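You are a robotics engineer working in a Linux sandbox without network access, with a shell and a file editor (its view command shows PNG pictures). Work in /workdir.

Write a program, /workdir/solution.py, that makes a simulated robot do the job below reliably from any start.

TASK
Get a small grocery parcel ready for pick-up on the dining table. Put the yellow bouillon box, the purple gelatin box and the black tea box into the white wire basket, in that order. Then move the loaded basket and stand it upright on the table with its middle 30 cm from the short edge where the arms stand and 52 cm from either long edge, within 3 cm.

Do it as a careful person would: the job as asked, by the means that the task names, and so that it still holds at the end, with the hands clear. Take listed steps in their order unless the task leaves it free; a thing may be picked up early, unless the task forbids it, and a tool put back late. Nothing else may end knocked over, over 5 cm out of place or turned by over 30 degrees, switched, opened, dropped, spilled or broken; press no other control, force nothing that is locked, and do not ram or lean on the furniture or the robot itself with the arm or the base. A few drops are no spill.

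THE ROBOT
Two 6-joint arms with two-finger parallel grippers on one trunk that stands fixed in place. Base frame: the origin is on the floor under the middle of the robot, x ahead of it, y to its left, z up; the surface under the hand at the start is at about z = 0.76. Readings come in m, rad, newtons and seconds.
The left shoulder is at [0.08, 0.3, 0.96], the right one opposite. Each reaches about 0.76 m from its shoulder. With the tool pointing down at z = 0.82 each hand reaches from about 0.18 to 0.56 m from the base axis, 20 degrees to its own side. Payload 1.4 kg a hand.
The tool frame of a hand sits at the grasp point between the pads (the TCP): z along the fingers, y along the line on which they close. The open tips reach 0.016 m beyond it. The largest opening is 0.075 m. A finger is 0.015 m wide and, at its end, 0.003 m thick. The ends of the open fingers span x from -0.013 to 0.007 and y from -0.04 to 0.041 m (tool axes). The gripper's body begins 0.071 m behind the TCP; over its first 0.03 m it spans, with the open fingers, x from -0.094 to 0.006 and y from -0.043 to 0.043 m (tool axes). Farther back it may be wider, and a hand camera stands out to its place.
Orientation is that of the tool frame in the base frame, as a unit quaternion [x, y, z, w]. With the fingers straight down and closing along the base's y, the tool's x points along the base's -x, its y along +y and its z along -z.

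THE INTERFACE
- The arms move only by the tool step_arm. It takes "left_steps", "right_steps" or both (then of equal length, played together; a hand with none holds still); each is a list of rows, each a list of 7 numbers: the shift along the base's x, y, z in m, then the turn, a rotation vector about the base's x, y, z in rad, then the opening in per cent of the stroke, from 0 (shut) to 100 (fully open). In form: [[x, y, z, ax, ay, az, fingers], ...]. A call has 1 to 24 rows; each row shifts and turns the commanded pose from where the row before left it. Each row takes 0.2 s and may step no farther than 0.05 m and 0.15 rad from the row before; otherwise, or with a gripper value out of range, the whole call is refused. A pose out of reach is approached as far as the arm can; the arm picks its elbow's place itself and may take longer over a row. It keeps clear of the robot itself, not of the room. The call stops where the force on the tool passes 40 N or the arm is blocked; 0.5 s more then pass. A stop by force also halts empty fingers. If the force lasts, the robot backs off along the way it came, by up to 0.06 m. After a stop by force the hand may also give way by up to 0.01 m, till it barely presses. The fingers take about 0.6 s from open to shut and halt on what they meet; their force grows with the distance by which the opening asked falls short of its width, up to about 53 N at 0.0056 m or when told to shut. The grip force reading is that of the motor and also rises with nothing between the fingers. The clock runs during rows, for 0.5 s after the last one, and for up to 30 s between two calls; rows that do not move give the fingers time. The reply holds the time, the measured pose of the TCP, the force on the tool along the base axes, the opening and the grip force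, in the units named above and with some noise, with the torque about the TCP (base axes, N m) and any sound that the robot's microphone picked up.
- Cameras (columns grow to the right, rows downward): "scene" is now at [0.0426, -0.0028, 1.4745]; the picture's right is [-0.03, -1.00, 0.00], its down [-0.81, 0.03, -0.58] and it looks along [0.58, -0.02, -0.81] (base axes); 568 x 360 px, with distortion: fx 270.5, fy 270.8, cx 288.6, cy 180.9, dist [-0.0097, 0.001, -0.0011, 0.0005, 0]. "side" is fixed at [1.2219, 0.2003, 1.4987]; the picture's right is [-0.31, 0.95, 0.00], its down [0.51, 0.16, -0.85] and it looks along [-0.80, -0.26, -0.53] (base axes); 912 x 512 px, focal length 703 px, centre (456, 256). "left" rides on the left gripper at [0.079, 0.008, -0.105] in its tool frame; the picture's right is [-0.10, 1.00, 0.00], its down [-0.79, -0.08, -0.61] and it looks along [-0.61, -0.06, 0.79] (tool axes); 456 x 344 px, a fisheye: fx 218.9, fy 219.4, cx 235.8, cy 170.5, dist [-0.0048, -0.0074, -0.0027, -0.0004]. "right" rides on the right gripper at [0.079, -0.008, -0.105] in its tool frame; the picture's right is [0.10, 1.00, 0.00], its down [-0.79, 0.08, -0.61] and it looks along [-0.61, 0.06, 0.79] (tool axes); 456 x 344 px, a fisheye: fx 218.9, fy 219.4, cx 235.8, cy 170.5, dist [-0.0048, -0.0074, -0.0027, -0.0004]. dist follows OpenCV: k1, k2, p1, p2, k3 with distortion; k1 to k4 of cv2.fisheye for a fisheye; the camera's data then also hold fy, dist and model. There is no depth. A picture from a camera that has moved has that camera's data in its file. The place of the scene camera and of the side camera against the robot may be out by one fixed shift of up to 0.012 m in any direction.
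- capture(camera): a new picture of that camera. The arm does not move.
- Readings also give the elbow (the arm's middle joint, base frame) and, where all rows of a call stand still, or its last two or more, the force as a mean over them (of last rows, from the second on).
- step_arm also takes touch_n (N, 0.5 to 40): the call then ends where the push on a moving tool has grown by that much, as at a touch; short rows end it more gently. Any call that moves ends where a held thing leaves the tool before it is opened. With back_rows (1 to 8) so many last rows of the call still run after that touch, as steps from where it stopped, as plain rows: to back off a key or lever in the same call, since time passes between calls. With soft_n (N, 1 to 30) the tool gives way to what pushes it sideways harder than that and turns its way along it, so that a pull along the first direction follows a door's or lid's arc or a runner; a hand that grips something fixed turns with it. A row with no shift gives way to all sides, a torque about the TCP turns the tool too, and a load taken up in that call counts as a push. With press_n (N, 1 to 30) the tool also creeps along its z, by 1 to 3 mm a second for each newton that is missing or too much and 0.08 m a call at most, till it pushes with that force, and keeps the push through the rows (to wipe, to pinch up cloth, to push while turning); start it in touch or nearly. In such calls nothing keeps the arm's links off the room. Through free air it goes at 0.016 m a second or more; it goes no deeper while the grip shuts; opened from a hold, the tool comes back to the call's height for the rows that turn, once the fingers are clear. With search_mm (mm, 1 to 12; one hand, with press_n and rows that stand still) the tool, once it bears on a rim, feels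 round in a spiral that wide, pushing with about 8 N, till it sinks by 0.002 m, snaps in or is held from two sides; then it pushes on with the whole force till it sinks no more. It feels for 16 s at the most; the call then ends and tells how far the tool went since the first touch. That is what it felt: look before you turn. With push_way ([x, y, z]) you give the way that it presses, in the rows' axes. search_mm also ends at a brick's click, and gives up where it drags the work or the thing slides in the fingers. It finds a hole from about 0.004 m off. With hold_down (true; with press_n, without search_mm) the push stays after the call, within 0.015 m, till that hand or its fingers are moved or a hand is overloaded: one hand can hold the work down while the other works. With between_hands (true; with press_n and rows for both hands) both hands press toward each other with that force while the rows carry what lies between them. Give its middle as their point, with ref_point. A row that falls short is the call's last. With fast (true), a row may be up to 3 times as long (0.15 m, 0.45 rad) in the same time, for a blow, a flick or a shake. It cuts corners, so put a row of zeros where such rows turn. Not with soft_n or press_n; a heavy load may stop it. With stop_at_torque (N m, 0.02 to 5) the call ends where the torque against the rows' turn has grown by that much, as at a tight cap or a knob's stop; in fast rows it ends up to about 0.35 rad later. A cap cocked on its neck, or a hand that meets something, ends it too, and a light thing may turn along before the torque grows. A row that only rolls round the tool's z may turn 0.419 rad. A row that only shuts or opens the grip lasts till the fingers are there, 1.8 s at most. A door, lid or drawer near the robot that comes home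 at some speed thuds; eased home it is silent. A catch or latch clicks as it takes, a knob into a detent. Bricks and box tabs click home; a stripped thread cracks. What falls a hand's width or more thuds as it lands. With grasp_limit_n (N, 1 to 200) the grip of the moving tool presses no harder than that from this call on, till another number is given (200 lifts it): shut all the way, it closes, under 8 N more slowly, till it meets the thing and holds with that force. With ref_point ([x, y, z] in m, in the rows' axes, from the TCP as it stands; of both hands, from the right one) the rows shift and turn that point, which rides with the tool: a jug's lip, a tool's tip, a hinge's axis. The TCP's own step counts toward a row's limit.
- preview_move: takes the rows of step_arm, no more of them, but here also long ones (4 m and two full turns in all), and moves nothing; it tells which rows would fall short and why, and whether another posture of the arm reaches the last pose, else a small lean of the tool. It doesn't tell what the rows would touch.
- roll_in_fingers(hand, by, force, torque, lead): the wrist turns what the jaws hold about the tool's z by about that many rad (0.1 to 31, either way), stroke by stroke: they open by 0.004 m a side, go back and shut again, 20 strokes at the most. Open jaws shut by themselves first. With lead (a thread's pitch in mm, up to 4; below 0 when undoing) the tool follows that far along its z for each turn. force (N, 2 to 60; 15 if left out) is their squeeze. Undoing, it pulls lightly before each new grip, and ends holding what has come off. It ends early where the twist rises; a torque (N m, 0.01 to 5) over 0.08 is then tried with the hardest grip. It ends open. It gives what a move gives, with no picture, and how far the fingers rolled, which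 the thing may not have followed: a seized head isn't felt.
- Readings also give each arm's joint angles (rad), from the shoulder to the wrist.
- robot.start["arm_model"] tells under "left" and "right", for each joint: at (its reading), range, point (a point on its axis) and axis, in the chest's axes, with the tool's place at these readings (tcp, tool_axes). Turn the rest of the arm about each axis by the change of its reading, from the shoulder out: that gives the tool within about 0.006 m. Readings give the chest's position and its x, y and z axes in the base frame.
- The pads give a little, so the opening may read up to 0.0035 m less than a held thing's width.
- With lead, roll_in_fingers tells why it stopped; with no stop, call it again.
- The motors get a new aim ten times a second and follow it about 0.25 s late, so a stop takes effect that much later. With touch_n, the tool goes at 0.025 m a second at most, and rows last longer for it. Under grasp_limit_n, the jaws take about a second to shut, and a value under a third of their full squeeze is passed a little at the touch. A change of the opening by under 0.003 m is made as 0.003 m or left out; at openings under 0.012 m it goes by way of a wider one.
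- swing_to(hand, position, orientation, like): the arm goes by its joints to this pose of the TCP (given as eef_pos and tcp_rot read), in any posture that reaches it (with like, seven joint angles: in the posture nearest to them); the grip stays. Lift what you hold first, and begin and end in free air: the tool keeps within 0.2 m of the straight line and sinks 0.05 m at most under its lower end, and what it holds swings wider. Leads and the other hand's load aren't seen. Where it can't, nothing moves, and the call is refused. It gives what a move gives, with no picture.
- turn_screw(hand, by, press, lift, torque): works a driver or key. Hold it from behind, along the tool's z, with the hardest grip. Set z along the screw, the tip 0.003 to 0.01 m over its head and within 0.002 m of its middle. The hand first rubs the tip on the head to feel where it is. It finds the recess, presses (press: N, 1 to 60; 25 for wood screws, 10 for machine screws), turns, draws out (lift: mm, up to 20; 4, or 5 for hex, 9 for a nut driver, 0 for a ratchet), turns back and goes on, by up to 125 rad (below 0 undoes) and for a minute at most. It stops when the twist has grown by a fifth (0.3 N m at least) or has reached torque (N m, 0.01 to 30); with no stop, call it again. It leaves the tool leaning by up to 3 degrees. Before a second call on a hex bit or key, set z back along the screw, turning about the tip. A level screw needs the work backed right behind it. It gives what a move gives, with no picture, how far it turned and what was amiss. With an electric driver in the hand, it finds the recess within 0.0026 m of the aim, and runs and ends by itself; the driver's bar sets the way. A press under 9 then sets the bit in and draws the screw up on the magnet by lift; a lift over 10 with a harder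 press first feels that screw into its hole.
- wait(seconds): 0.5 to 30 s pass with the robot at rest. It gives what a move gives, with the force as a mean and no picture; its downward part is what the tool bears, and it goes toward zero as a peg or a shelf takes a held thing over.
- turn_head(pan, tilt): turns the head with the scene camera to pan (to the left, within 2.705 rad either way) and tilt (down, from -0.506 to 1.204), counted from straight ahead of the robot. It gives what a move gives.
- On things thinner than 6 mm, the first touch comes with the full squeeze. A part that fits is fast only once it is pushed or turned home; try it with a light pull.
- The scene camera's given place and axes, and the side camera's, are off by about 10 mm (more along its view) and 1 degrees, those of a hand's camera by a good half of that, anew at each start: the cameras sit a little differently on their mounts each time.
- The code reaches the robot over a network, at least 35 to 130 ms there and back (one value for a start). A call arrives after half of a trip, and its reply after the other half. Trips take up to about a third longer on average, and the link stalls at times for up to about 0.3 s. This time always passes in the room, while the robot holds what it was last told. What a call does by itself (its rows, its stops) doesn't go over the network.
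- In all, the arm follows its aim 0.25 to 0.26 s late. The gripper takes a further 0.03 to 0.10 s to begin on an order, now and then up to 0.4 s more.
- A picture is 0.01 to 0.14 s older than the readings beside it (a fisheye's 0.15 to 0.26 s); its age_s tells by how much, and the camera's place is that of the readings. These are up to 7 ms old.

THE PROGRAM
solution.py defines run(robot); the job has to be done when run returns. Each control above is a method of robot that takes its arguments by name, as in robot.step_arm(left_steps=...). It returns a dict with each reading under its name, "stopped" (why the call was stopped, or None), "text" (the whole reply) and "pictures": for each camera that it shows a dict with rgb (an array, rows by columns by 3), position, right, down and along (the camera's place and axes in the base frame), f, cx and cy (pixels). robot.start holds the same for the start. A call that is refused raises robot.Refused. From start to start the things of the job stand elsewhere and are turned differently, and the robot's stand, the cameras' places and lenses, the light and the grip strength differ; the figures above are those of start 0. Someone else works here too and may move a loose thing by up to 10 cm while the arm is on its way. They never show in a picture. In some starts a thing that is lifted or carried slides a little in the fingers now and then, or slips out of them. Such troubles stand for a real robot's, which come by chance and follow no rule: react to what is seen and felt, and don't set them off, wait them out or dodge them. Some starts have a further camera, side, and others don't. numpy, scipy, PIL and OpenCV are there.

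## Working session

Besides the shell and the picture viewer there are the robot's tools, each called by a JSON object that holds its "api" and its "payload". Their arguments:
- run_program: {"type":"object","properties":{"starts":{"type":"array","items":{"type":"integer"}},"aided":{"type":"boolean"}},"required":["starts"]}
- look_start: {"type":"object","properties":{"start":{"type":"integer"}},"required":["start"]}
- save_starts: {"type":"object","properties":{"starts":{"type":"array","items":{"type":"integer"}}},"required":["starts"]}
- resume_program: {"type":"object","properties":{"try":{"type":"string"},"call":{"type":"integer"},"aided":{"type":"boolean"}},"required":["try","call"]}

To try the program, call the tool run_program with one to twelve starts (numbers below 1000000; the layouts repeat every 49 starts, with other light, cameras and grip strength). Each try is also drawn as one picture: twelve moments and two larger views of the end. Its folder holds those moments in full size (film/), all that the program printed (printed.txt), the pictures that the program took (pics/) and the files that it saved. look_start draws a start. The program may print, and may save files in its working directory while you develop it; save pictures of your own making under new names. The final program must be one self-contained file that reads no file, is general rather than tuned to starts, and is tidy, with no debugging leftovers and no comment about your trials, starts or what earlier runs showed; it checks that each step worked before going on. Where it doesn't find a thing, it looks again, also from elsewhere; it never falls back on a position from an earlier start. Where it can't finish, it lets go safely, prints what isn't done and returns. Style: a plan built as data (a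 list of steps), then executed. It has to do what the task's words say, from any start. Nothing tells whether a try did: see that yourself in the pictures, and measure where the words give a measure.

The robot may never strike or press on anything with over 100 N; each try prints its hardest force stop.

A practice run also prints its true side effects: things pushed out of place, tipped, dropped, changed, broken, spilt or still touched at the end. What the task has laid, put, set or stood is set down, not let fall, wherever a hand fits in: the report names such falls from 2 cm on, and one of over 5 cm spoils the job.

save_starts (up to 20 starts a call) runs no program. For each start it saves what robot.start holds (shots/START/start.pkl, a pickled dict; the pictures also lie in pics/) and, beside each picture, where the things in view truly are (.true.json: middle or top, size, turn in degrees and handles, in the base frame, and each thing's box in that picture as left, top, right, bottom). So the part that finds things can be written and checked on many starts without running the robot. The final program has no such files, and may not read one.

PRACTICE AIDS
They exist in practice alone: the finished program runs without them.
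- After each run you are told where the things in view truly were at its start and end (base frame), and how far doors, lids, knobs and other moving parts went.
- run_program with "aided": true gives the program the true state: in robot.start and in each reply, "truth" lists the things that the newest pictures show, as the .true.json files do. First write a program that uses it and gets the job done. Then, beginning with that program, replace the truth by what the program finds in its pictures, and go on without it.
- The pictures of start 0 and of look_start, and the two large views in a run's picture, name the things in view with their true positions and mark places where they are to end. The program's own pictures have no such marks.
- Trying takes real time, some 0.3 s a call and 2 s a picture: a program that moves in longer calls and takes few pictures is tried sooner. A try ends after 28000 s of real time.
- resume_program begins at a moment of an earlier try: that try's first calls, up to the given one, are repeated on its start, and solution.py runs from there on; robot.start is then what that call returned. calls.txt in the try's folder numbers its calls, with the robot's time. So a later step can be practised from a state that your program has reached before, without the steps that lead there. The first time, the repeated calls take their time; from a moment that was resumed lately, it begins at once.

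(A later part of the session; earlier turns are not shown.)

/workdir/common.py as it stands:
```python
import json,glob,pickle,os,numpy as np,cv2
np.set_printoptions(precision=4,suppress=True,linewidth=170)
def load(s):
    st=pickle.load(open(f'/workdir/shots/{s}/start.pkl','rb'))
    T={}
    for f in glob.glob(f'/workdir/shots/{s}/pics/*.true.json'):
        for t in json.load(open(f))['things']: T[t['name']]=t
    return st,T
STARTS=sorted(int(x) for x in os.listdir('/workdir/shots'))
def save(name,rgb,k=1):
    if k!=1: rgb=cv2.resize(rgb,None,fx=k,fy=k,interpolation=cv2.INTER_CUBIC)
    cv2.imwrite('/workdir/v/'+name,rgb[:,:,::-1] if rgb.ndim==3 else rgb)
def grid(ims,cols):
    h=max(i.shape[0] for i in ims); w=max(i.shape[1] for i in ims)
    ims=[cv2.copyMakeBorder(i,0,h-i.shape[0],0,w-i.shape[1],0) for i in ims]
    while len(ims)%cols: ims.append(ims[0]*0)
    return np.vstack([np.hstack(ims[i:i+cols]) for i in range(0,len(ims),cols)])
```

View /workdir/v/a.png

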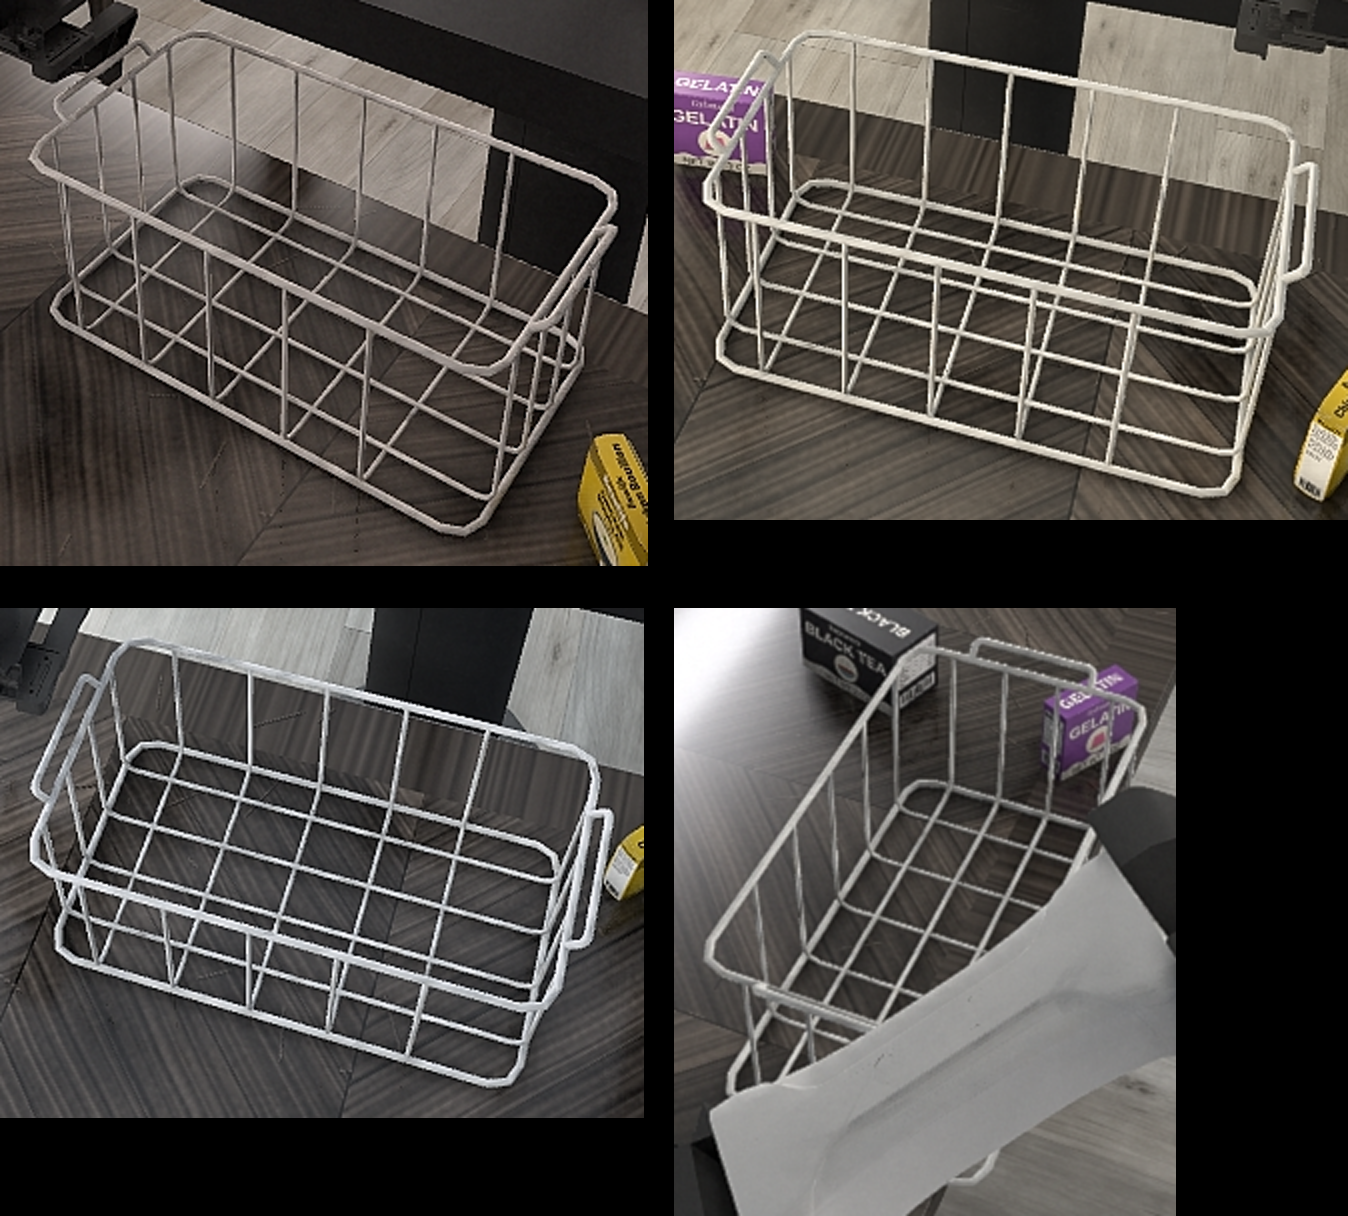

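View /workdir/v/b.png

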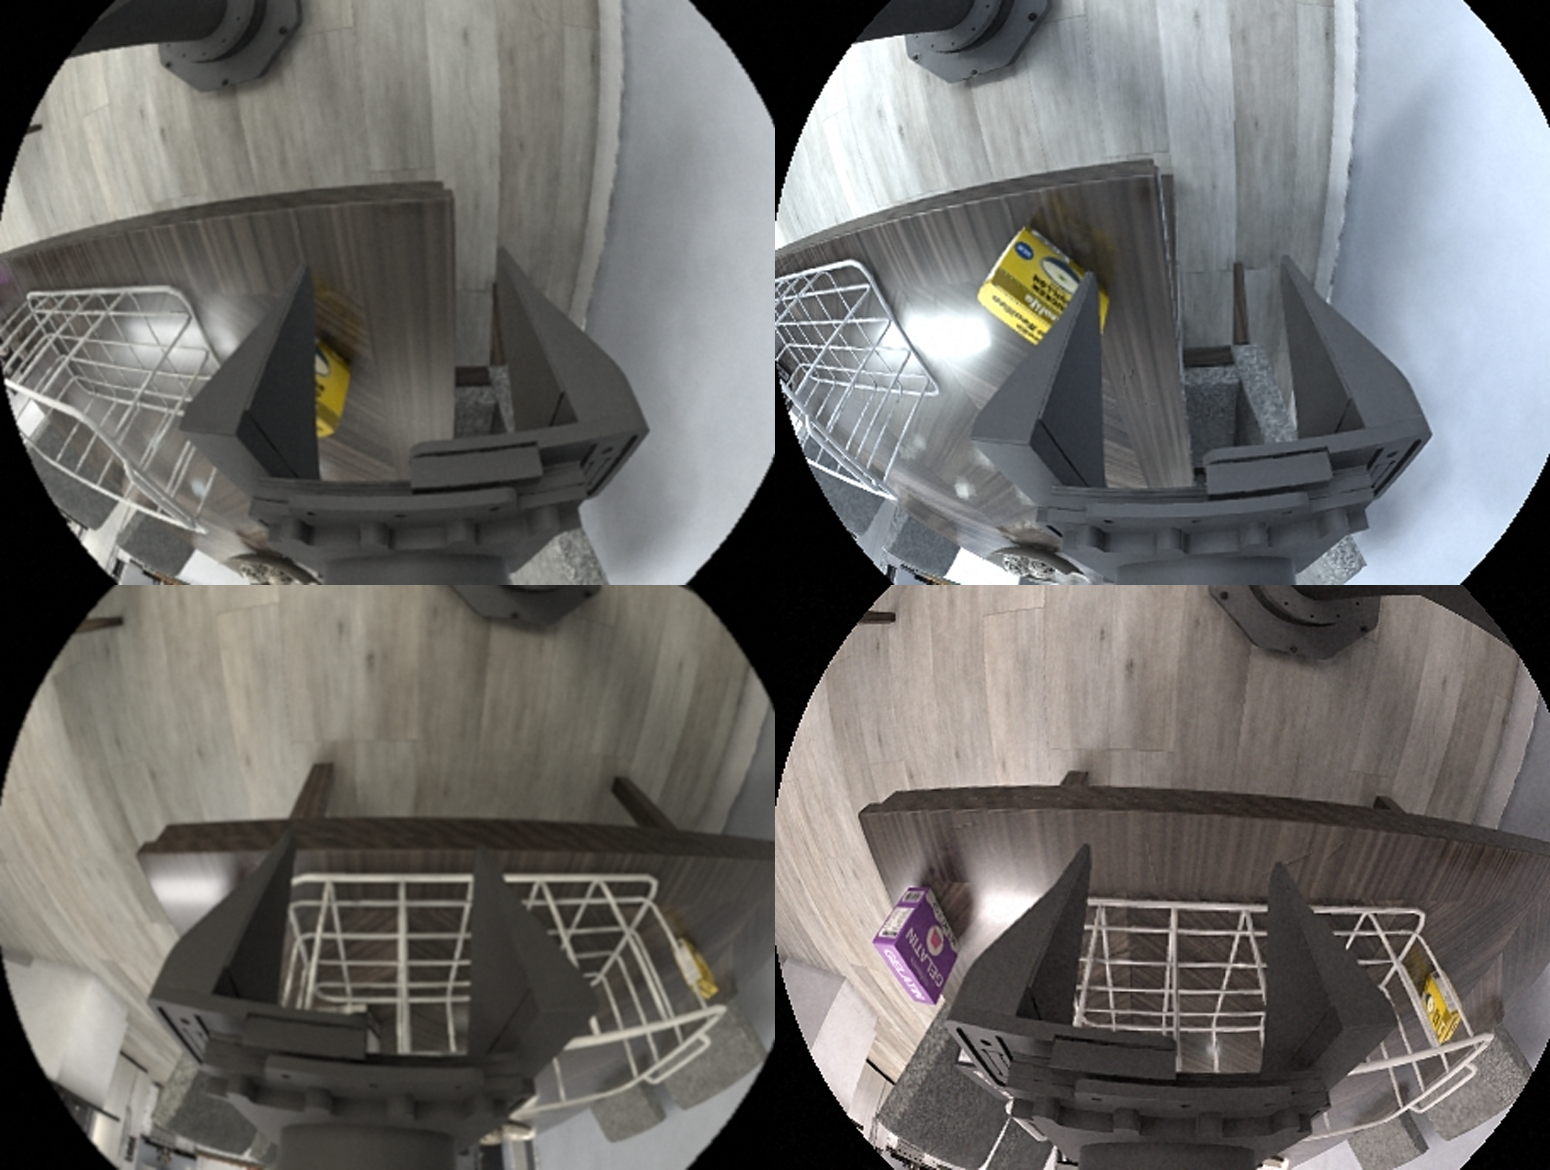

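```bash
cd /workdir; cat > kin.py <<'E'
import numpy as np
from scipy.spatial.transform import Rotation as Rot
SIDE={'left':1.0,'right':-1.0}
UPPER,FORE,BEND,WRIST=0.264,0.2522,0.2402,0.074
TCP_OFF=np.array([0.044,0,0.1662])
LO=np.array([-2.583,-1.536,0.035,-1.536,0.035,-2.059]); HI=np.array([3.019,2.059,3.054,1.536,3.107,2.059])
def tool_rot(heading,tilt,roll=0.):
    return (Rot.from_euler('z',heading)*Rot.from_euler('y',np.pi-tilt)*Rot.from_euler('z',roll)).as_matrix()
def ik(hand,p,R):
    s=SIDE[hand]
    W=p-R@TCP_OFF-np.array([0.06,0.3*s,0.96])
    a=np.arctan2(W[...,1],W[...,0])
    e=np.stack([np.cos(a),np.sin(a),0*a],-1); n=np.stack([-np.sin(a),np.cos(a),0*a],-1)
    z=R[...,2]
    ze,zn,zz=(z*e).sum(-1),(z*n).sum(-1),z[...,2]
    pitch=np.arctan2(ze,zz)%(2*np.pi)
    yaw=np.arcsin(np.clip(zn,-1,1))
    r=np.hypot(W[...,0],W[...,1])-0.02-WRIST*np.sin(pitch); h=W[...,2]-WRIST*np.cos(pitch)
    D=np.hypot(r,h)
    el=np.arccos(np.clip((D**2-UPPER**2-FORE**2)/(2*UPPER*FORE),-1,1))
    q1=np.arctan2(r,h)-np.arctan2(FORE*np.sin(el),UPPER+FORE*np.cos(el))
    q3=el+BEND
    q4=pitch-q1-q3
    x0=e*np.cos(pitch)[...,None]-np.array([0,0,1.])*np.sin(pitch)[...,None]
    y0=np.cross(z,x0)
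    roll=np.arctan2((R[...,0]*y0).sum(-1),(R[...,0]*x0).sum(-1))
    q=np.stack([-s*a,q1,q3,q4,np.pi/2+s*yaw,-s*roll],-1)
    return q,UPPER+FORE-D,np.minimum(q-LO,HI-q).min(-1)
E
python3 - <<'E'
import sys; sys.path.insert(0,'/workdir')
from common import *; from kin import *
for s in [0,1,14]:
    st,T=load(s)
    for h in SIDE:
        m=st['arm_model'][h]
        print(ik(h,np.array(m['tcp'])+[0,0,.96],np.array(m['tool_axes']).T)[0],np.array(m['at'])[[0,1,3,4,5,6]])
for s in STARTS[:-2]:
    st,T=load(s); out=f'{s:2d}'
    for n,h in [('bouillon box','left'),('box of gelatin','right'),('box of black tea','right')]:
        t=T[n]; c=np.array(t['centre']); L=t['size'][0]; best=None
        for tilt in range(0,80,5):
            for yaw in (t['yaw'],t['yaw']+180):
                for sg in (1,-1):
                  for off in (0,-(L/2-0.025),L/2-0.025):
                    y=np.radians(yaw); R=tool_rot(y,sg*np.radians(tilt))
                    p=c+[off*np.cos(y),off*np.sin(y),0.015]
                    ok=True
                    for pp in (p,p+[0,0,0.04]):
                        q,sl,mg=ik(h,pp,R); ok&=(sl>0.005 and mg>0.05)
                    if ok and best is None: best=(sg*tilt,round(off,3))
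        rel=c[:2]-[0.06,0.3*SIDE[h]]
        out+=f' | r={np.hypot(*rel):.3f} ang={(t["yaw"]-np.degrees(np.arctan2(rel[1],rel[0]))+90)%180-90:4.0f} {str(best):14s}'
    b=np.array(T['freezer basket']['centre'])
    print(out,'| basket r',np.hypot(b[0]-.06,b[1]-.3).round(2),np.hypot(b[0]-.06,b[1]+.3).round(2))
E
```

```text
[-0.0085  0.1267  2.0437  0.9714  1.5614 -0.0061] [-0.0086  0.1265  2.0436  0.9716  1.5614 -0.0061]
[-0.0041  0.4654  1.6072  1.0552  1.577  -0.0039] [-0.0042  0.4651  1.6071  1.0556  1.5771 -0.004 ]
[-0.6602  0.4938  1.5918  1.0458  1.5759 -0.659 ] [-0.6601  0.4934  1.5921  1.046   1.5759 -0.6589]
[ 0.0052  0.4684  1.6282  1.0427  1.5648 -0.0057] [ 0.0051  0.4681  1.628   1.0432  1.5649 -0.0058]
[ 0.005   0.4603  1.615   1.0609  1.5771 -0.0033] [ 0.0051  0.4599  1.6151  1.0613  1.5771 -0.0033]
[0.2079 0.4581 1.6221 1.0395 1.5638 0.2022] [0.208  0.458  1.6219 1.0399 1.5638 0.2023]
 0 | r=0.467 ang=  82 (0, 0)         | r=0.410 ang=  37 (0, 0)         | r=0.634 ang=  41 (45, -0.035)   | basket r 0.49 0.58
 1 | r=0.426 ang=  17 (0, 0)         | r=0.352 ang=  68 (0, 0)         | r=0.481 ang=  54 (0, 0)         | basket r 0.47 0.62
 2 | r=0.325 ang=  21 (0, 0)         | r=0.453 ang= -78 (0, 0)         | r=0.585 ang= -17 (20, -0.035)   | basket r 0.51 0.55
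 3 | r=0.365 ang=  17 (0, 0)         | r=0.392 ang= -69 (0, 0)         | r=0.533 ang= -47 (10, -0.035)   | basket r 0.49 0.52
 4 | r=0.418 ang= -30 (0, 0)         | r=0.453 ang=   3 (0, 0)         | r=0.580 ang= -34 (25, -0.035)   | basket r 0.66 0.53
 5 | r=0.397 ang= -86 (0, 0)         | r=0.427 ang= -82 (0, 0)         | r=0.648 ang= -44 (50, -0.035)   | basket r 0.56 0.53
 6 | r=0.528 ang=  81 (-20, -0.019)  | r=0.473 ang=   2 (0, -0.018)    | r=0.623 ang= -68 None           | basket r 0.68 0.46
 7 | r=0.519 ang= -67 (0, 0)         | r=0.468 ang=  37 (0, 0)         | r=0.684 ang=  65 None           | basket r 0.55 0.49
 8 | r=0.489 ang=  52 (0, -0.019)    | r=0.289 ang=  56 (0, 0.018)     | r=0.462 ang=  60 (0, 0)         | basket r 0.56 0.61
 9 | r=0.403 ang=   1 (0, 0)         | r=0.532 ang=  77 (-20, 0)       | r=0.699 ang= -90 None           | basket r 0.47 0.61
10 | r=0.472 ang=  71 (0, 0)         | r=0.360 ang= -44 (0, 0)         | r=0.616 ang=  -4 (30, -0.035)   | basket r 0.49 0.53
11 | r=0.413 ang= -48 (0, 0)         | r=0.394 ang=  88 (0, 0)         | r=0.541 ang=  67 (-5, 0.035)    | basket r 0.55 0.69
12 | r=0.697 ang= -25 (55, -0.019)   | r=0.275 ang=  32 (0, 0)         | r=0.476 ang=  -2 (0, -0.035)    | basket r 0.53 0.64
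13 | r=0.424 ang= -62 (0, 0)         | r=0.458 ang=  59 (0, 0.018)     | r=0.597 ang= -71 None           | basket r 0.49 0.54
14 | r=0.499 ang=  32 (5, -0.019)    | r=0.375 ang= -59 (0, 0.018)     | r=0.634 ang= -85 None           | basket r 0.59 0.39
15 | r=0.437 ang=  18 (0, 0)         | r=0.434 ang=  28 (0, 0)         | r=0.546 ang=  41 (15, -0.035)   | basket r 0.56 0.65
16 | r=0.455 ang=  52 (0, 0)         | r=0.431 ang= -40 (0, 0)         | r=0.565 ang=  -5 (15, -0.035)   | basket r 0.52 0.47
17 | r=0.358 ang=  81 (0, 0)         | r=0.367 ang=  82 (0, 0)         | r=0.499 ang= -60 (0, 0.035)     | basket r 0.51 0.53
18 | r=0.482 ang= -76 (0, 0)         | r=0.475 ang= -89 (0, 0)         | r=0.657 ang=  30 (45, -0.035)   | basket r 0.64 0.61
19 | r=0.406 ang=  49 (0, 0)         | r=0.370 ang= -42 (0, 0)         | r=0.450 ang=  -8 (0, 0)         | basket r 0.4 0.53
20 | r=0.324 ang= -25 (0, 0)         | r=0.392 ang= -62 (0, 0)         | r=0.591 ang=  14 (25, -0.035)   | basket r 0.54 0.5
21 | r=0.382 ang=  -9 (0, 0)         | r=0.428 ang=  56 (0, 0)         | r=0.529 ang=  66 (0, 0)         | basket r 0.62 0.58
22 | r=0.557 ang=  48 (25, -0.019)   | r=0.466 ang=  34 (0, 0)         | r=0.688 ang=  32 (55, -0.035)   | basket r 0.69 0.47
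23 | r=0.486 ang=  84 (0, 0)         | r=0.393 ang= -33 (0, 0)         | r=0.612 ang=  30 (30, -0.035)   | basket r 0.55 0.55
24 | r=0.368 ang=  29 (0, 0)         | r=0.442 ang= -50 (0, 0)         | r=0.616 ang=  57 (-40, 0.035)   | basket r 0.61 0.39
25 | r=0.396 ang= -87 (0, 0)         | r=0.376 ang=  53 (0, 0)         | r=0.619 ang=  15 (30, -0.035)   | basket r 0.52 0.46
26 | r=0.444 ang= -64 (0, 0)         | r=0.462 ang=  26 (0, 0)         | r=0.617 ang=  75 None           | basket r 0.52 0.5
27 | r=0.418 ang=  69 (0, 0)         | r=0.485 ang=  61 (0, 0)         | r=0.659 ang= -22 (40, -0.035)   | basket r 0.57 0.55
28 | r=0.482 ang=  67 (0, 0)         | r=0.392 ang= -85 (0, 0)         | r=0.551 ang=   6 (15, -0.035)   | basket r 0.49 0.52
29 | r=0.555 ang=  86 None           | r=0.464 ang= -89 (0, 0)         | r=0.692 ang=   5 (45, -0.035)   | basket r 0.5 0.57
30 | r=0.315 ang= -46 (0, 0)         | r=0.285 ang=  81 (0, 0)         | r=0.428 ang= -63 (0, 0)         | basket r 0.55 0.53
31 | r=0.520 ang= -29 (10, -0.019)   | r=0.404 ang=  75 (0, 0)         | r=0.619 ang= -60 (-55, 0.035)   | basket r 0.52 0.63
32 | r=0.344 ang=  51 (0, 0)         | r=0.439 ang=  63 (0, 0)         | r=0.472 ang= -44 (0, 0)         | basket r 0.62 0.62
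33 | r=0.365 ang= -54 (0, 0)         | r=0.456 ang= -46 (0, 0)         | r=0.647 ang=  30 (40, -0.035)   | basket r 0.58 0.45
34 | r=0.531 ang= -86 None           | r=0.398 ang=  18 (0, 0)         | r=0.571 ang= -14 (20, -0.035)   | basket r 0.57 0.63
35 | r=0.377 ang= -22 (0, 0)         | r=0.359 ang=  88 (0, 0)         | r=0.562 ang= -77 None           | basket r 0.66 0.46
36 | r=0.381 ang=   1 (0, 0)         | r=0.402 ang=   2 (0, 0)         | r=0.566 ang=   9 (15, -0.035)   | basket r 0.59 0.38
37 | r=0.369 ang= -44 (0, 0)         | r=0.284 ang= -19 (0, 0)         | r=0.525 ang= -42 (10, -0.035)   | basket r 0.4 0.59
39 | r=0.431 ang=  69 (0, 0)         | r=0.300 ang= -36 (0, 0)         | r=0.460 ang= -44 (0, 0)         | basket r 0.53 0.5
40 | r=0.408 ang=  14 (0, 0)         | r=0.381 ang=  62 (0, 0)         | r=0.509 ang=  28 (5, -0.035)    | basket r 0.61 0.42
41 | r=0.445 ang=  66 (0, 0)         | r=0.417 ang=  34 (0, 0)         | r=0.685 ang= -77 None           | basket r 0.72 0.53
42 | r=0.543 ang=  88 None           | r=0.525 ang=   7 (10, -0.018)   | r=0.588 ang=  33 (25, -0.035)   | basket r 0.59 0.78
43 | r=0.427 ang= -42 (0, 0)         | r=0.370 ang= -85 (0, 0)         | r=0.532 ang=  37 (10, -0.035)   | basket r 0.5 0.7
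45 | r=0.425 ang=   4 (0, 0)         | r=0.441 ang= -66 (0, 0)         | r=0.604 ang=  47 (35, -0.035)   | basket r 0.52 0.5
46 | r=0.506 ang=  56 (5, -0.019)    | r=0.454 ang=  34 (0, 0)         | r=0.427 ang= -78 (0, 0)         | basket r 0.62 0.45
47 | r=0.565 ang=  33 (25, 0)        | r=0.354 ang=  36 (0, 0)         | r=0.563 ang= -30 (20, -0.035)   | basket r 0.4 0.55
48 | r=0.415 ang=  75 (0, 0)         | r=0.406 ang= -88 (0, 0)         | r=0.568 ang=   3 (20, -0.035)   | basket r 0.63 0.73
```

```bash
cd /workdir; cat > xlib.py <<'E'
import pickle,time
class X:
    def __init__(s,robot):
        s.r=robot; s.last=robot.start; s.log=[('start',None,robot.start)]; s.grip={'left':100,'right':100}
        s.cmd={h:s.pose(h) for h in SIDE}
    def pose(s,h): return np.array(s.last[h+'_eef_pos']),Rot.from_quat(s.last[h+'_tcp_rot']).as_matrix()
    def call(s,name,**k):
        r=getattr(s.r,name)(**k); s.log.append((name,k,r))
        if 'left_eef_pos' in r: s.last=r
        return r
    def go(s,goals,v=0.04,w=0.12,hold=1,**k):
        n=1
        for h,(p,R) in goals.items():
            p0,R0=s.cmd[h]
            n=max(n,int(np.ceil(np.linalg.norm(p-p0)/v)),int(np.ceil(Rot.from_matrix(R@R0.T).magnitude()/w)))
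        rows={}
        for h,(p,R) in goals.items():
            p0,R0=s.cmd[h]
            rows[h]=[[*map(float,(p-p0)/n),*map(float,Rot.from_matrix(R@R0.T).as_rotvec()/n),s.grip[h]]]*n+[[0,0,0,0,0,0,s.grip[h]]]*hold
            s.cmd[h]=(np.array(p,float),R)
        for i in range(0,n+hold,24):
            r=s.call('step_arm',**{h+'_steps':rows[h][i:i+24] for h in rows},**k)
            if r['stopped']: print('STOP',r['stopped']); break
        return r
    def err(s,h):
        p,R=s.pose(h); p0,R0=s.cmd[h]
        return np.round((p-p0)*1000,1),np.round(np.degrees(Rot.from_matrix(R@R0.T).as_rotvec()),2)
    def dump(s): pickle.dump(s.log,open('log.pkl','wb'))
def truth(r,name):
    t=r['truth']; t=t['things'] if isinstance(t,dict) else t
    for x in t:
        if x['name']==name: return x
E
cat > e1.py <<'E'
def run(robot):
    x=X(robot); rng=np.random.default_rng(1)
    print(type(robot.start['truth']),str(robot.start['truth'])[:300])
    b=np.array(truth(robot.start,'freezer basket')['centre'])
    r=x.go({h:(x.cmd[h][0]+[0,0,0.15],x.cmd[h][1]) for h in SIDE})
    print(r['text'],list(r['pictures']))
    print(x.err('left'),x.err('right'))
    for i in range(3):
        x.go({h:x.cmd[h] for h in SIDE},hold=2); print(x.err('left'),x.err('right'))
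    park={h:(np.array([0.25,0.42*SIDE[h],1.05]),tool_rot(0.4*SIDE[h],0.1)) for h in SIDE}
    x.go(park); print(x.err('left'),x.err('right'))
    r=x.call('capture',camera='scene'); print(r['text'],list(r.keys()))
    for h in SIDE:
        s=SIDE[h]; n=0
        while n<22:
            p=np.array([rng.uniform(.25,.72),s*rng.uniform(-.05,.45),rng.uniform(0.99,1.1)])
            R=tool_rot(rng.uniform(-1.6,1.6),rng.uniform(-.2,1.0),rng.uniform(-.3,.3))
            q,sl,mg=ik(h,p,R)
            if sl<0.005 or mg<0.15: continue
            c=p+R@[0.079,0,-0.105]; al=R@[-0.35,0,0.93]; d=b-c
            if d@al/np.linalg.norm(d)<0.88 or c[2]<1.0: continue
            p0,R0=x.cmd[h]; rv=Rot.from_matrix(R@R0.T).as_rotvec()
            if any(ik(h,p0+(p-p0)*t,Rot.from_rotvec(rv*t).as_matrix()@R0)[2]<0.05 or ik(h,p0+(p-p0)*t,Rot.from_rotvec(rv*t).as_matrix()@R0)[1]<0.002 for t in np.linspace(0,1,9)): continue
            x.go({h:(p,R)},hold=2); n+=1
            print(h,n,np.round(q,2),x.err(h),x.last[h+'_wrist_force'],x.last['time_s'])
            x.call('capture',camera=h)
        x.go({h:park[h]})
    x.dump()
E
cat kin.py xlib.py e1.py > solution.py
```

```text
(no output)
```

{"api": "run_program", "payload": {"starts": [0,7,10], "aided": true}}

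```text
start 0: the simulator could not run this start; take another

start 7: the simulator could not run this start; take another

start 10: the simulator could not run this start; take another
```

```bash
cd /workdir; ls; python3 -c "import solution; print('imports ok')"
```

```text
common.py
e1.py
kin.py
mont.py
pics
runs
shots
solution.py
start0
summ.py
v
xlib.py
imports ok
```

{"api": "run_program", "payload": {"starts": [0], "aided": true}}

```text
start 0: the simulator could not run this start; take another
```

```bash
cd /workdir; ls -laR runs | head -40; cp solution.py e1_full.py; cat > solution.py <<'E'
def run(robot):
    r = robot.step_arm(left_steps=[[0, 0, 0.03, 0, 0, 0, 100]])
    print(r["text"], list(r["pictures"]))
E
```

```text
runs:
total 24
drwxr-xr-x 6 agent agent 4096 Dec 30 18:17 .
drwxr-xr-x 7 agent agent 4096 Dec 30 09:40 ..
drwxr-xr-x 4 agent agent 4096 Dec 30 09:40 004_start0
drwxr-xr-x 4 agent agent 4096 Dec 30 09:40 004_start10
drwxr-xr-x 4 agent agent 4096 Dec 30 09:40 004_start7
drwxr-xr-x 4 agent agent 4096 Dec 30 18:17 005_start0

runs/004_start0:
total 28
drwxr-xr-x 4 agent agent 4096 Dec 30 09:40 .
drwxr-xr-x 6 agent agent 4096 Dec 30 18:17 ..
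drwxr-xr-x 2 agent agent 4096 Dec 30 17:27 .link
drwxr-xr-x 2 agent agent 4096 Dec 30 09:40 pics
-rw-r--r-- 1 agent agent 2173 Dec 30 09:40 printed.txt
-rw-r--r-- 1 agent agent 4407 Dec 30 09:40 solution.py

runs/004_start0/.link:
total 68
drwxr-xr-x 2 agent agent 4096 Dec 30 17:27 .
drwxr-xr-x 4 agent agent 4096 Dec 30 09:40 ..
-rw-r--r-- 1 agent agent 4056 Jan  1  1970 answer0
-rw-r--r-- 1 agent agent 3288 Jan  1  1970 answer1
-rw-r--r-- 1 agent agent 2856 Jan  1  1970 answer2
-rw-r--r-- 1 agent agent 2852 Jan  1  1970 answer3
-rw-r--r-- 1 agent agent 2856 Jan  1  1970 answer4
-rw-r--r-- 1 agent agent 2688 Jan  1  1970 answer5
-rw-r--r-- 1 agent agent  857 Jan  1  1970 answer6
-rw-r--r-- 1 agent agent  556 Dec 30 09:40 call1
-rw-r--r-- 1 agent agent  252 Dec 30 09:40 call2
-rw-r--r-- 1 agent agent  252 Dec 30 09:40 call3
-rw-r--r-- 1 agent agent  252 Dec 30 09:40 call4
-rw-r--r-- 1 agent agent 1483 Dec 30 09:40 call5
-rw-r--r-- 1 agent agent   63 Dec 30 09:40 call6
-rw-r--r-- 1 agent agent    4 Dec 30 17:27 end
-rw-r--r-- 1 agent agent    5 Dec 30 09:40 pid
-rw-r--r-- 1 agent agent    0 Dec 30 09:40 up

runs/004_start0/pics:
```

{"api": "run_program", "payload": {"starts": [1]}}

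```text
start 1: the program ran to its end; ended at 1 s after 1 calls; force stops 0; side effects: none; picture: runs/006_start1/film.png
truly, at the start (base frame, m): bouillon box middle [0.468, 0.423, 0.796], turned -146.0 degrees; chest basket top [0.501, 0.132, 0.766], turned 0.0 degrees; box of gelatin middle [0.412, -0.31, 0.797], turned 66.0 degrees; box of black tea middle [0.54, -0.327, 0.797], turned 51.0 degrees; freezer basket middle [0.501, 0.132, 0.845], turned 0.0 degrees; dining table top [1.36, 0.03, 0.76], turned -90.0 degrees
truly, at the end (base frame, m): bouillon box middle [0.468, 0.423, 0.796], turned -146.0 degrees; chest basket top [0.501, 0.132, 0.766], turned 0.0 degrees; box of gelatin middle [0.412, -0.31, 0.797], turned 66.0 degrees; box of black tea middle [0.54, -0.327, 0.797], turned 51.0 degrees; freezer basket middle [0.501, 0.132, 0.845], turned 0.0 degrees; dining table top [1.36, 0.03, 0.76], turned -90.0 degrees
time_s: 0.8
left_eef_pos: [0.3222, 0.5388, 0.9072]
left_tcp_rot: [-0.001, 1.0, -0.001, -0.005]
left_wrist_force: [0.3, 1.1, -2.6]
left_wrist_torque: [0.02, -0.04, 0.03]
left_finger_gap: 0.075
left_grip_force: 0.2
left_joint angles: [-0.66, 0.483, 0.0, 1.515, 1.152, 1.576, -0.658]
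left_elbow: [0.1729, 0.387, 1.1939]
right_eef_pos: [0.3976, -0.2972, 0.8839]
right_tcp_rot: [-0.006, 1.0, 0.003, 0.001]
right_wrist_force: [0.4, 0.8, 0.6]
right_wrist_torque: [0.03, -0.02, -0.02]
right_finger_gap: 0.075
right_grip_force: 0.1
right_joint angles: [0.005, 0.468, 0.0, 1.628, 1.044, 1.564, -0.005]
right_elbow: [0.199, -0.2991, 1.1961]
left joints allow a turn about the tool's z of: [1.396, -2.793]
chest position: [0.0001, 0.0001, 0.96]
chest axes: [[1.0, 0.0, 0.0], [0.0, 1.0, 0.0], [0.0, 0.0, 1.0]]
head pan, tilt: [0.021, 0.819] []
```

```bash
cd /workdir; cat runs/004_start0/printed.txt; echo ------; tail -5 runs/005_start0/printed.txt; ls runs/005_start0 runs/005_start0/pics runs/006_start1 runs/006_start1/film; cat runs/006_start1/calls.txt
```

```text
<class 'list'> [{'name': 'bouillon box', 'centre': [0.525, 0.343, 0.796], 'size': [0.088, 0.024, 0.072], 'yaw': -93.0, 'tilt': 0, 'foot_top_z': [0.76, 0.832]}, {'name': 'chest basket', 'top': [0.501, 0.083, 0.766], 'size': [0.18, 0.34], 'yaw': 0.0}, {'name': 'box of gelatin', 'centre': [0.461, -0.387, 0.797], 'siz
time_s: 1.4
left_eef_pos: [0.3047, 0.3011, 1.0327]
left_tcp_rot: [-0.002, 1.0, -0.005, 0.001]
left_wrist_force: [-4.2, -0.6, -3.7]
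left_wrist_torque: [-0.02, -0.08, -0.02]
left_finger_gap: 0.075
left_grip_force: 0.0
left_joint angles: [-0.01, 0.08, 0.0, 1.532, 1.529, 1.562, -0.007]
left_elbow: [0.1009, 0.3, 1.2229]
left hand out of reach, approached as far as the arm can: row 4 (row 4: joint 4 at its end (1 is at the shoulder); short by 0.009 m and 0.0 rad)
right_eef_pos: [0.4008, -0.3027, 1.0074]
right_tcp_rot: [0.0, 1.0, -0.004, 0.002]
right_wrist_force: [-0.9, 0.6, -2.0]
right_wrist_torque: [0.01, -0.04, 0.0]
right_finger_gap: 0.075
right_grip_force: 0.0
right_joint angles: [-0.005, 0.459, 0.0, 1.148, 1.531, 1.578, -0.003]
right_elbow: [0.1969, -0.301, 1.1969]
right hand out of reach, approached as far as the arm can: row 4 (row 4: joint 4 at its end (1 is at the shoulder); short by 0.029 m and 0.0 rad)
left joints allow a turn about the tool's z of: [2.094, -2.094]
right joints allow a turn about the tool's z of: [2.094, -2.094]
chest position: [-0.0001, -0.0001, 0.9601]
chest axes: [[1.0, 0.0, 0.0], [0.0, 1.0, 0.0], [0.0, 0.0, 1.0]]
head pan, tilt: [-0.031, 0.948] []
(array([ -0.7,   0.2, -10.4]), array([ 0.  , -0.11,  0.12])) (array([ -0.5,   0. , -32.5]), array([-0.11,  0.57, -0.  ]))
(array([ -1. ,   0. , -10.3]), array([ 0.  , -0.11,  0.12])) (array([ -0.5,   0. , -32.5]), array([-0.11,  0.57, -0.  ]))
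(array([ -1. ,   0. , -10.3]), array([ 0.  , -0.11,  0.12])) (array([ -0.5,   0. , -32.4]), array([-0.11,  0.46, -0.  ]))
(array([ -0.9,   0. , -10.2]), array([ 0.  , -0.11,  0.12])) (array([ -0.4,   0. , -32.4]), array([-0.11,  0.46, -0.  ]))
(array([  0. ,  -1.3, -10.3]), array([ 0.28,  0.41, -0.03])) (array([  0.5,  -1.4, -28.5]), array([-0.6 , -0.12, -0.45]))
taken ['stopped', 'text', 'taken', 'truth', 'pictures']
------
(array([ -1. ,   0. , -10.3]), array([ 0.  , -0.11,  0.12])) (array([ -0.5,   0. , -32.5]), array([-0.11,  0.57, -0.  ]))
(array([ -1. ,   0. , -10.3]), array([ 0.  , -0.11,  0.12])) (array([ -0.5,   0. , -32.4]), array([-0.11,  0.46, -0.  ]))
(array([ -0.9,   0. , -10.2]), array([ 0.  , -0.11,  0.12])) (array([ -0.4,   0. , -32.4]), array([-0.11,  0.46, -0.  ]))
(array([  0. ,  -1.3, -10.3]), array([ 0.28,  0.41, -0.03])) (array([  0.5,  -1.4, -28.5]), array([-0.6 , -0.12, -0.45]))
taken ['stopped', 'text', 'taken', 'truth', 'pictures']
runs/005_start0:
pics
printed.txt
solution.py

runs/005_start0/pics:
000_left.json
000_left.png
000_right.json
000_right.png
000_scene.json
000_scene.png
000_side.json
000_side.png
007_scene.json
007_scene.png

runs/006_start1:
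calls.txt
film
film.png
pics
printed.txt
solution.py

runs/006_start1/film:
00_0s.png
01_0s.png
02_0s.png
03_0s.png
04_0s.png
05_0s.png
06_1s.png
07_1s.png
08_1s.png
09_1s.png
10_1s.png
11_1s.png
1 0.8 s step_arm
```

```bash
cd /workdir; python3 -c "
from kin import *
print('park margin',ik('left',np.array([0.25,0.42,1.05]),tool_rot(0.4,0.1)))
for r in np.arange(0.2,0.62,0.04):
  out=[]
  for t in (0,10,20,30,45):
    zs=[z for z in np.arange(0.78,1.4,0.005) if (lambda a:a[1]>0.003 and a[2]>0.03)(ik('left',np.array([r+.06,0.3,z]),tool_rot(0,np.radians(t))))]
    out.append((round(float(min(zs)),3),round(float(max(zs)),3)) if zs else None)
  print(round(r,2),out)
"
cat > dog.py <<'E'
import os as _os, sys as _sys, threading as _th, time as _time
def _watch(cpu=420, wall=1500):
    t0=_time.monotonic()
    while _time.process_time()<cpu and _time.monotonic()-t0<wall: _th.Event().wait(2)
    print('WATCHDOG',_time.process_time(),_time.monotonic()-t0,flush=True)
    import ctypes
    ctypes.pythonapi.PyThreadState_SetAsyncExc(ctypes.c_ulong(_MAIN),ctypes.py_object(KeyboardInterrupt))
    _th.Event().wait(20); _os._exit(3)
_run=run
def run(robot):
    global _MAIN
    _MAIN=_th.get_ident()
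    _th.Thread(target=_watch,daemon=True).start()
    return _run(robot)
E
cat > mock.py <<'E'
import sys,signal,importlib.util
from common import *; from kin import *
class Mock:
    class Refused(Exception): pass
    def __init__(s,n):
        s.start,T=load(n); s.start['truth']=list(T.values()); s.n=0; s.pics=0
        s.p={h:np.array(s.start[h+'_eef_pos']) for h in SIDE}; s.R={h:Rot.from_quat(s.start[h+'_tcp_rot']) for h in SIDE}; s.g={h:.075 for h in SIDE}
    def rep(s):
        r=dict(s.start); r['pictures']={}; s.n+=1; assert s.n<3000
        for h in SIDE: r[h+'_eef_pos']=list(s.p[h]); r[h+'_tcp_rot']=list(s.R[h].as_quat()); r[h+'_finger_gap']=s.g[h]
        return r
    def step_arm(s,**k):
        for h in SIDE:
            rows=k.get(h+'_steps') or []; assert len(rows)<=24
            for r in rows:
                assert np.linalg.norm(r[:3])<=.05 and np.linalg.norm(r[3:6])<=.15 and 0<=r[6]<=100
                s.p[h]=s.p[h]+r[:3]; s.R[h]=Rot.from_rotvec(r[3:6])*s.R[h]; s.g[h]=r[6]*.00075
                q,sl,mg=ik(h,s.p[h],s.R[h].as_matrix())
                if sl<0 or mg<0: print('  mock: out of reach',h,s.p[h],sl,mg)
        return s.rep()
    def wait(s,seconds): return s.rep()
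    def capture(s,camera): s.pics+=1; return dict(text='',stopped=None,truth=s.start['truth'],pictures={camera:s.start['pictures'][camera]})
signal.alarm(120)
sp=importlib.util.spec_from_file_location('sol','/workdir/solution.py'); m=importlib.util.module_from_spec(sp); sp.loader.exec_module(m)
os.makedirs('/tmp/mock',exist_ok=True); os.chdir('/tmp/mock')
for n in sys.argv[1:]:
    r=Mock(int(n)); m.run(r); print('MOCK OK',n,'calls',r.n,'pics',r.pics)
E
cat > e1.py <<'E'
def run(robot):
    x=X(robot); rng=np.random.default_rng(int(robot.start['pictures']['scene']['f']*10)); t0=time.monotonic()
    b=np.array(truth(robot.start,'freezer basket')['centre'])
    x.go({h:(np.array([*x.cmd[h][0][:2],0.99]),x.cmd[h][1]) for h in SIDE})
    park={h:(np.array([0.33,0.42*SIDE[h],1.05]),tool_rot(0.4*SIDE[h],0.35)) for h in SIDE}
    x.go(park); print(x.err('left'),x.err('right'))
    x.call('capture',camera='scene')
    def clear(h,p,R):
        p0,R0=x.cmd[h]; rv=Rot.from_matrix(R@R0.T).as_rotvec(); t=np.linspace(0.1,1,9)[:,None]
        q,sl,mg=ik(h,p0+(p-p0)*t,Rot.from_rotvec(rv*t).as_matrix()@R0)
        return sl.min()>0.002 and mg.min()>0.02
    for h in SIDE:
        s=SIDE[h]; n=0
        for _ in range(20000):
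            if n>=16: break
            p=np.array([rng.uniform(.25,.72),s*rng.uniform(-.05,.45),rng.uniform(0.99,1.1)])
            R=tool_rot(rng.uniform(-1.6,1.6),rng.uniform(-.2,1.0),rng.uniform(-.3,.3))
            q,sl,mg=ik(h,p,R)
            if sl<0.005 or mg<0.1: continue
            c=p+R@[0.079,0,-0.105]; al=R@[-0.35,0,0.93]; d=b-c
            if d@al/np.linalg.norm(d)<0.88 or c[2]<1.0 or not clear(h,p,R) or not clear(h,p,R): continue
            x.go({h:(p,R)},hold=2); n+=1
            print(h,n,np.round(q,2),*x.err(h),x.last[h+'_wrist_force'],x.last['time_s'])
            x.call('capture',camera=h)
        x.go({h:park[h]})
    print('real',time.monotonic()-t0)
    x.dump()
E
cat kin.py xlib.py e1.py dog.py > solution.py; timeout 130 python3 mock.py 0 7 10 | grep -i mock
```

```text
park margin (array([-0.54574486, -0.06827082,  1.59795276,  1.51296396,  1.55629707,
       -0.14502693]), np.float64(0.11438418796579192), np.float64(0.023036035670427557))
0.2 [(0.78, 1.025), (0.78, 1.06), (0.78, 1.095), (0.78, 1.135), (0.845, 1.205)]
0.24 [(0.78, 1.025), (0.78, 1.065), (0.78, 1.105), (0.78, 1.15), (0.805, 1.22)]
0.28 [(0.78, 1.02), (0.78, 1.065), (0.78, 1.105), (0.78, 1.155), (0.78, 1.225)]
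0.32 [(0.78, 1.005), (0.78, 1.055), (0.78, 1.105), (0.78, 1.155), (0.78, 1.225)]
0.36 [(0.78, 0.99), (0.78, 1.04), (0.78, 1.095), (0.78, 1.145), (0.78, 1.22)]
0.4 [(0.78, 0.96), (0.78, 1.02), (0.78, 1.08), (0.78, 1.13), (0.78, 1.21)]
0.44 [(0.78, 0.915), (0.78, 0.99), (0.78, 1.05), (0.78, 1.11), (0.78, 1.185)]
0.48 [(0.78, 0.815), (0.78, 0.94), (0.78, 1.015), (0.78, 1.075), (0.78, 1.155)]
0.52 [None, (0.78, 0.82), (0.78, 0.945), (0.78, 1.025), (0.78, 1.12)]
0.56 [None, None, (0.78, 0.835), (0.78, 0.96), (0.78, 1.075)]
0.6 [None, None, None, (0.78, 0.85), (0.78, 1.02)]
MOCK OK 0 calls 36 pics 33
MOCK OK 7 calls 36 pics 33
MOCK OK 10 calls 36 pics 33
```

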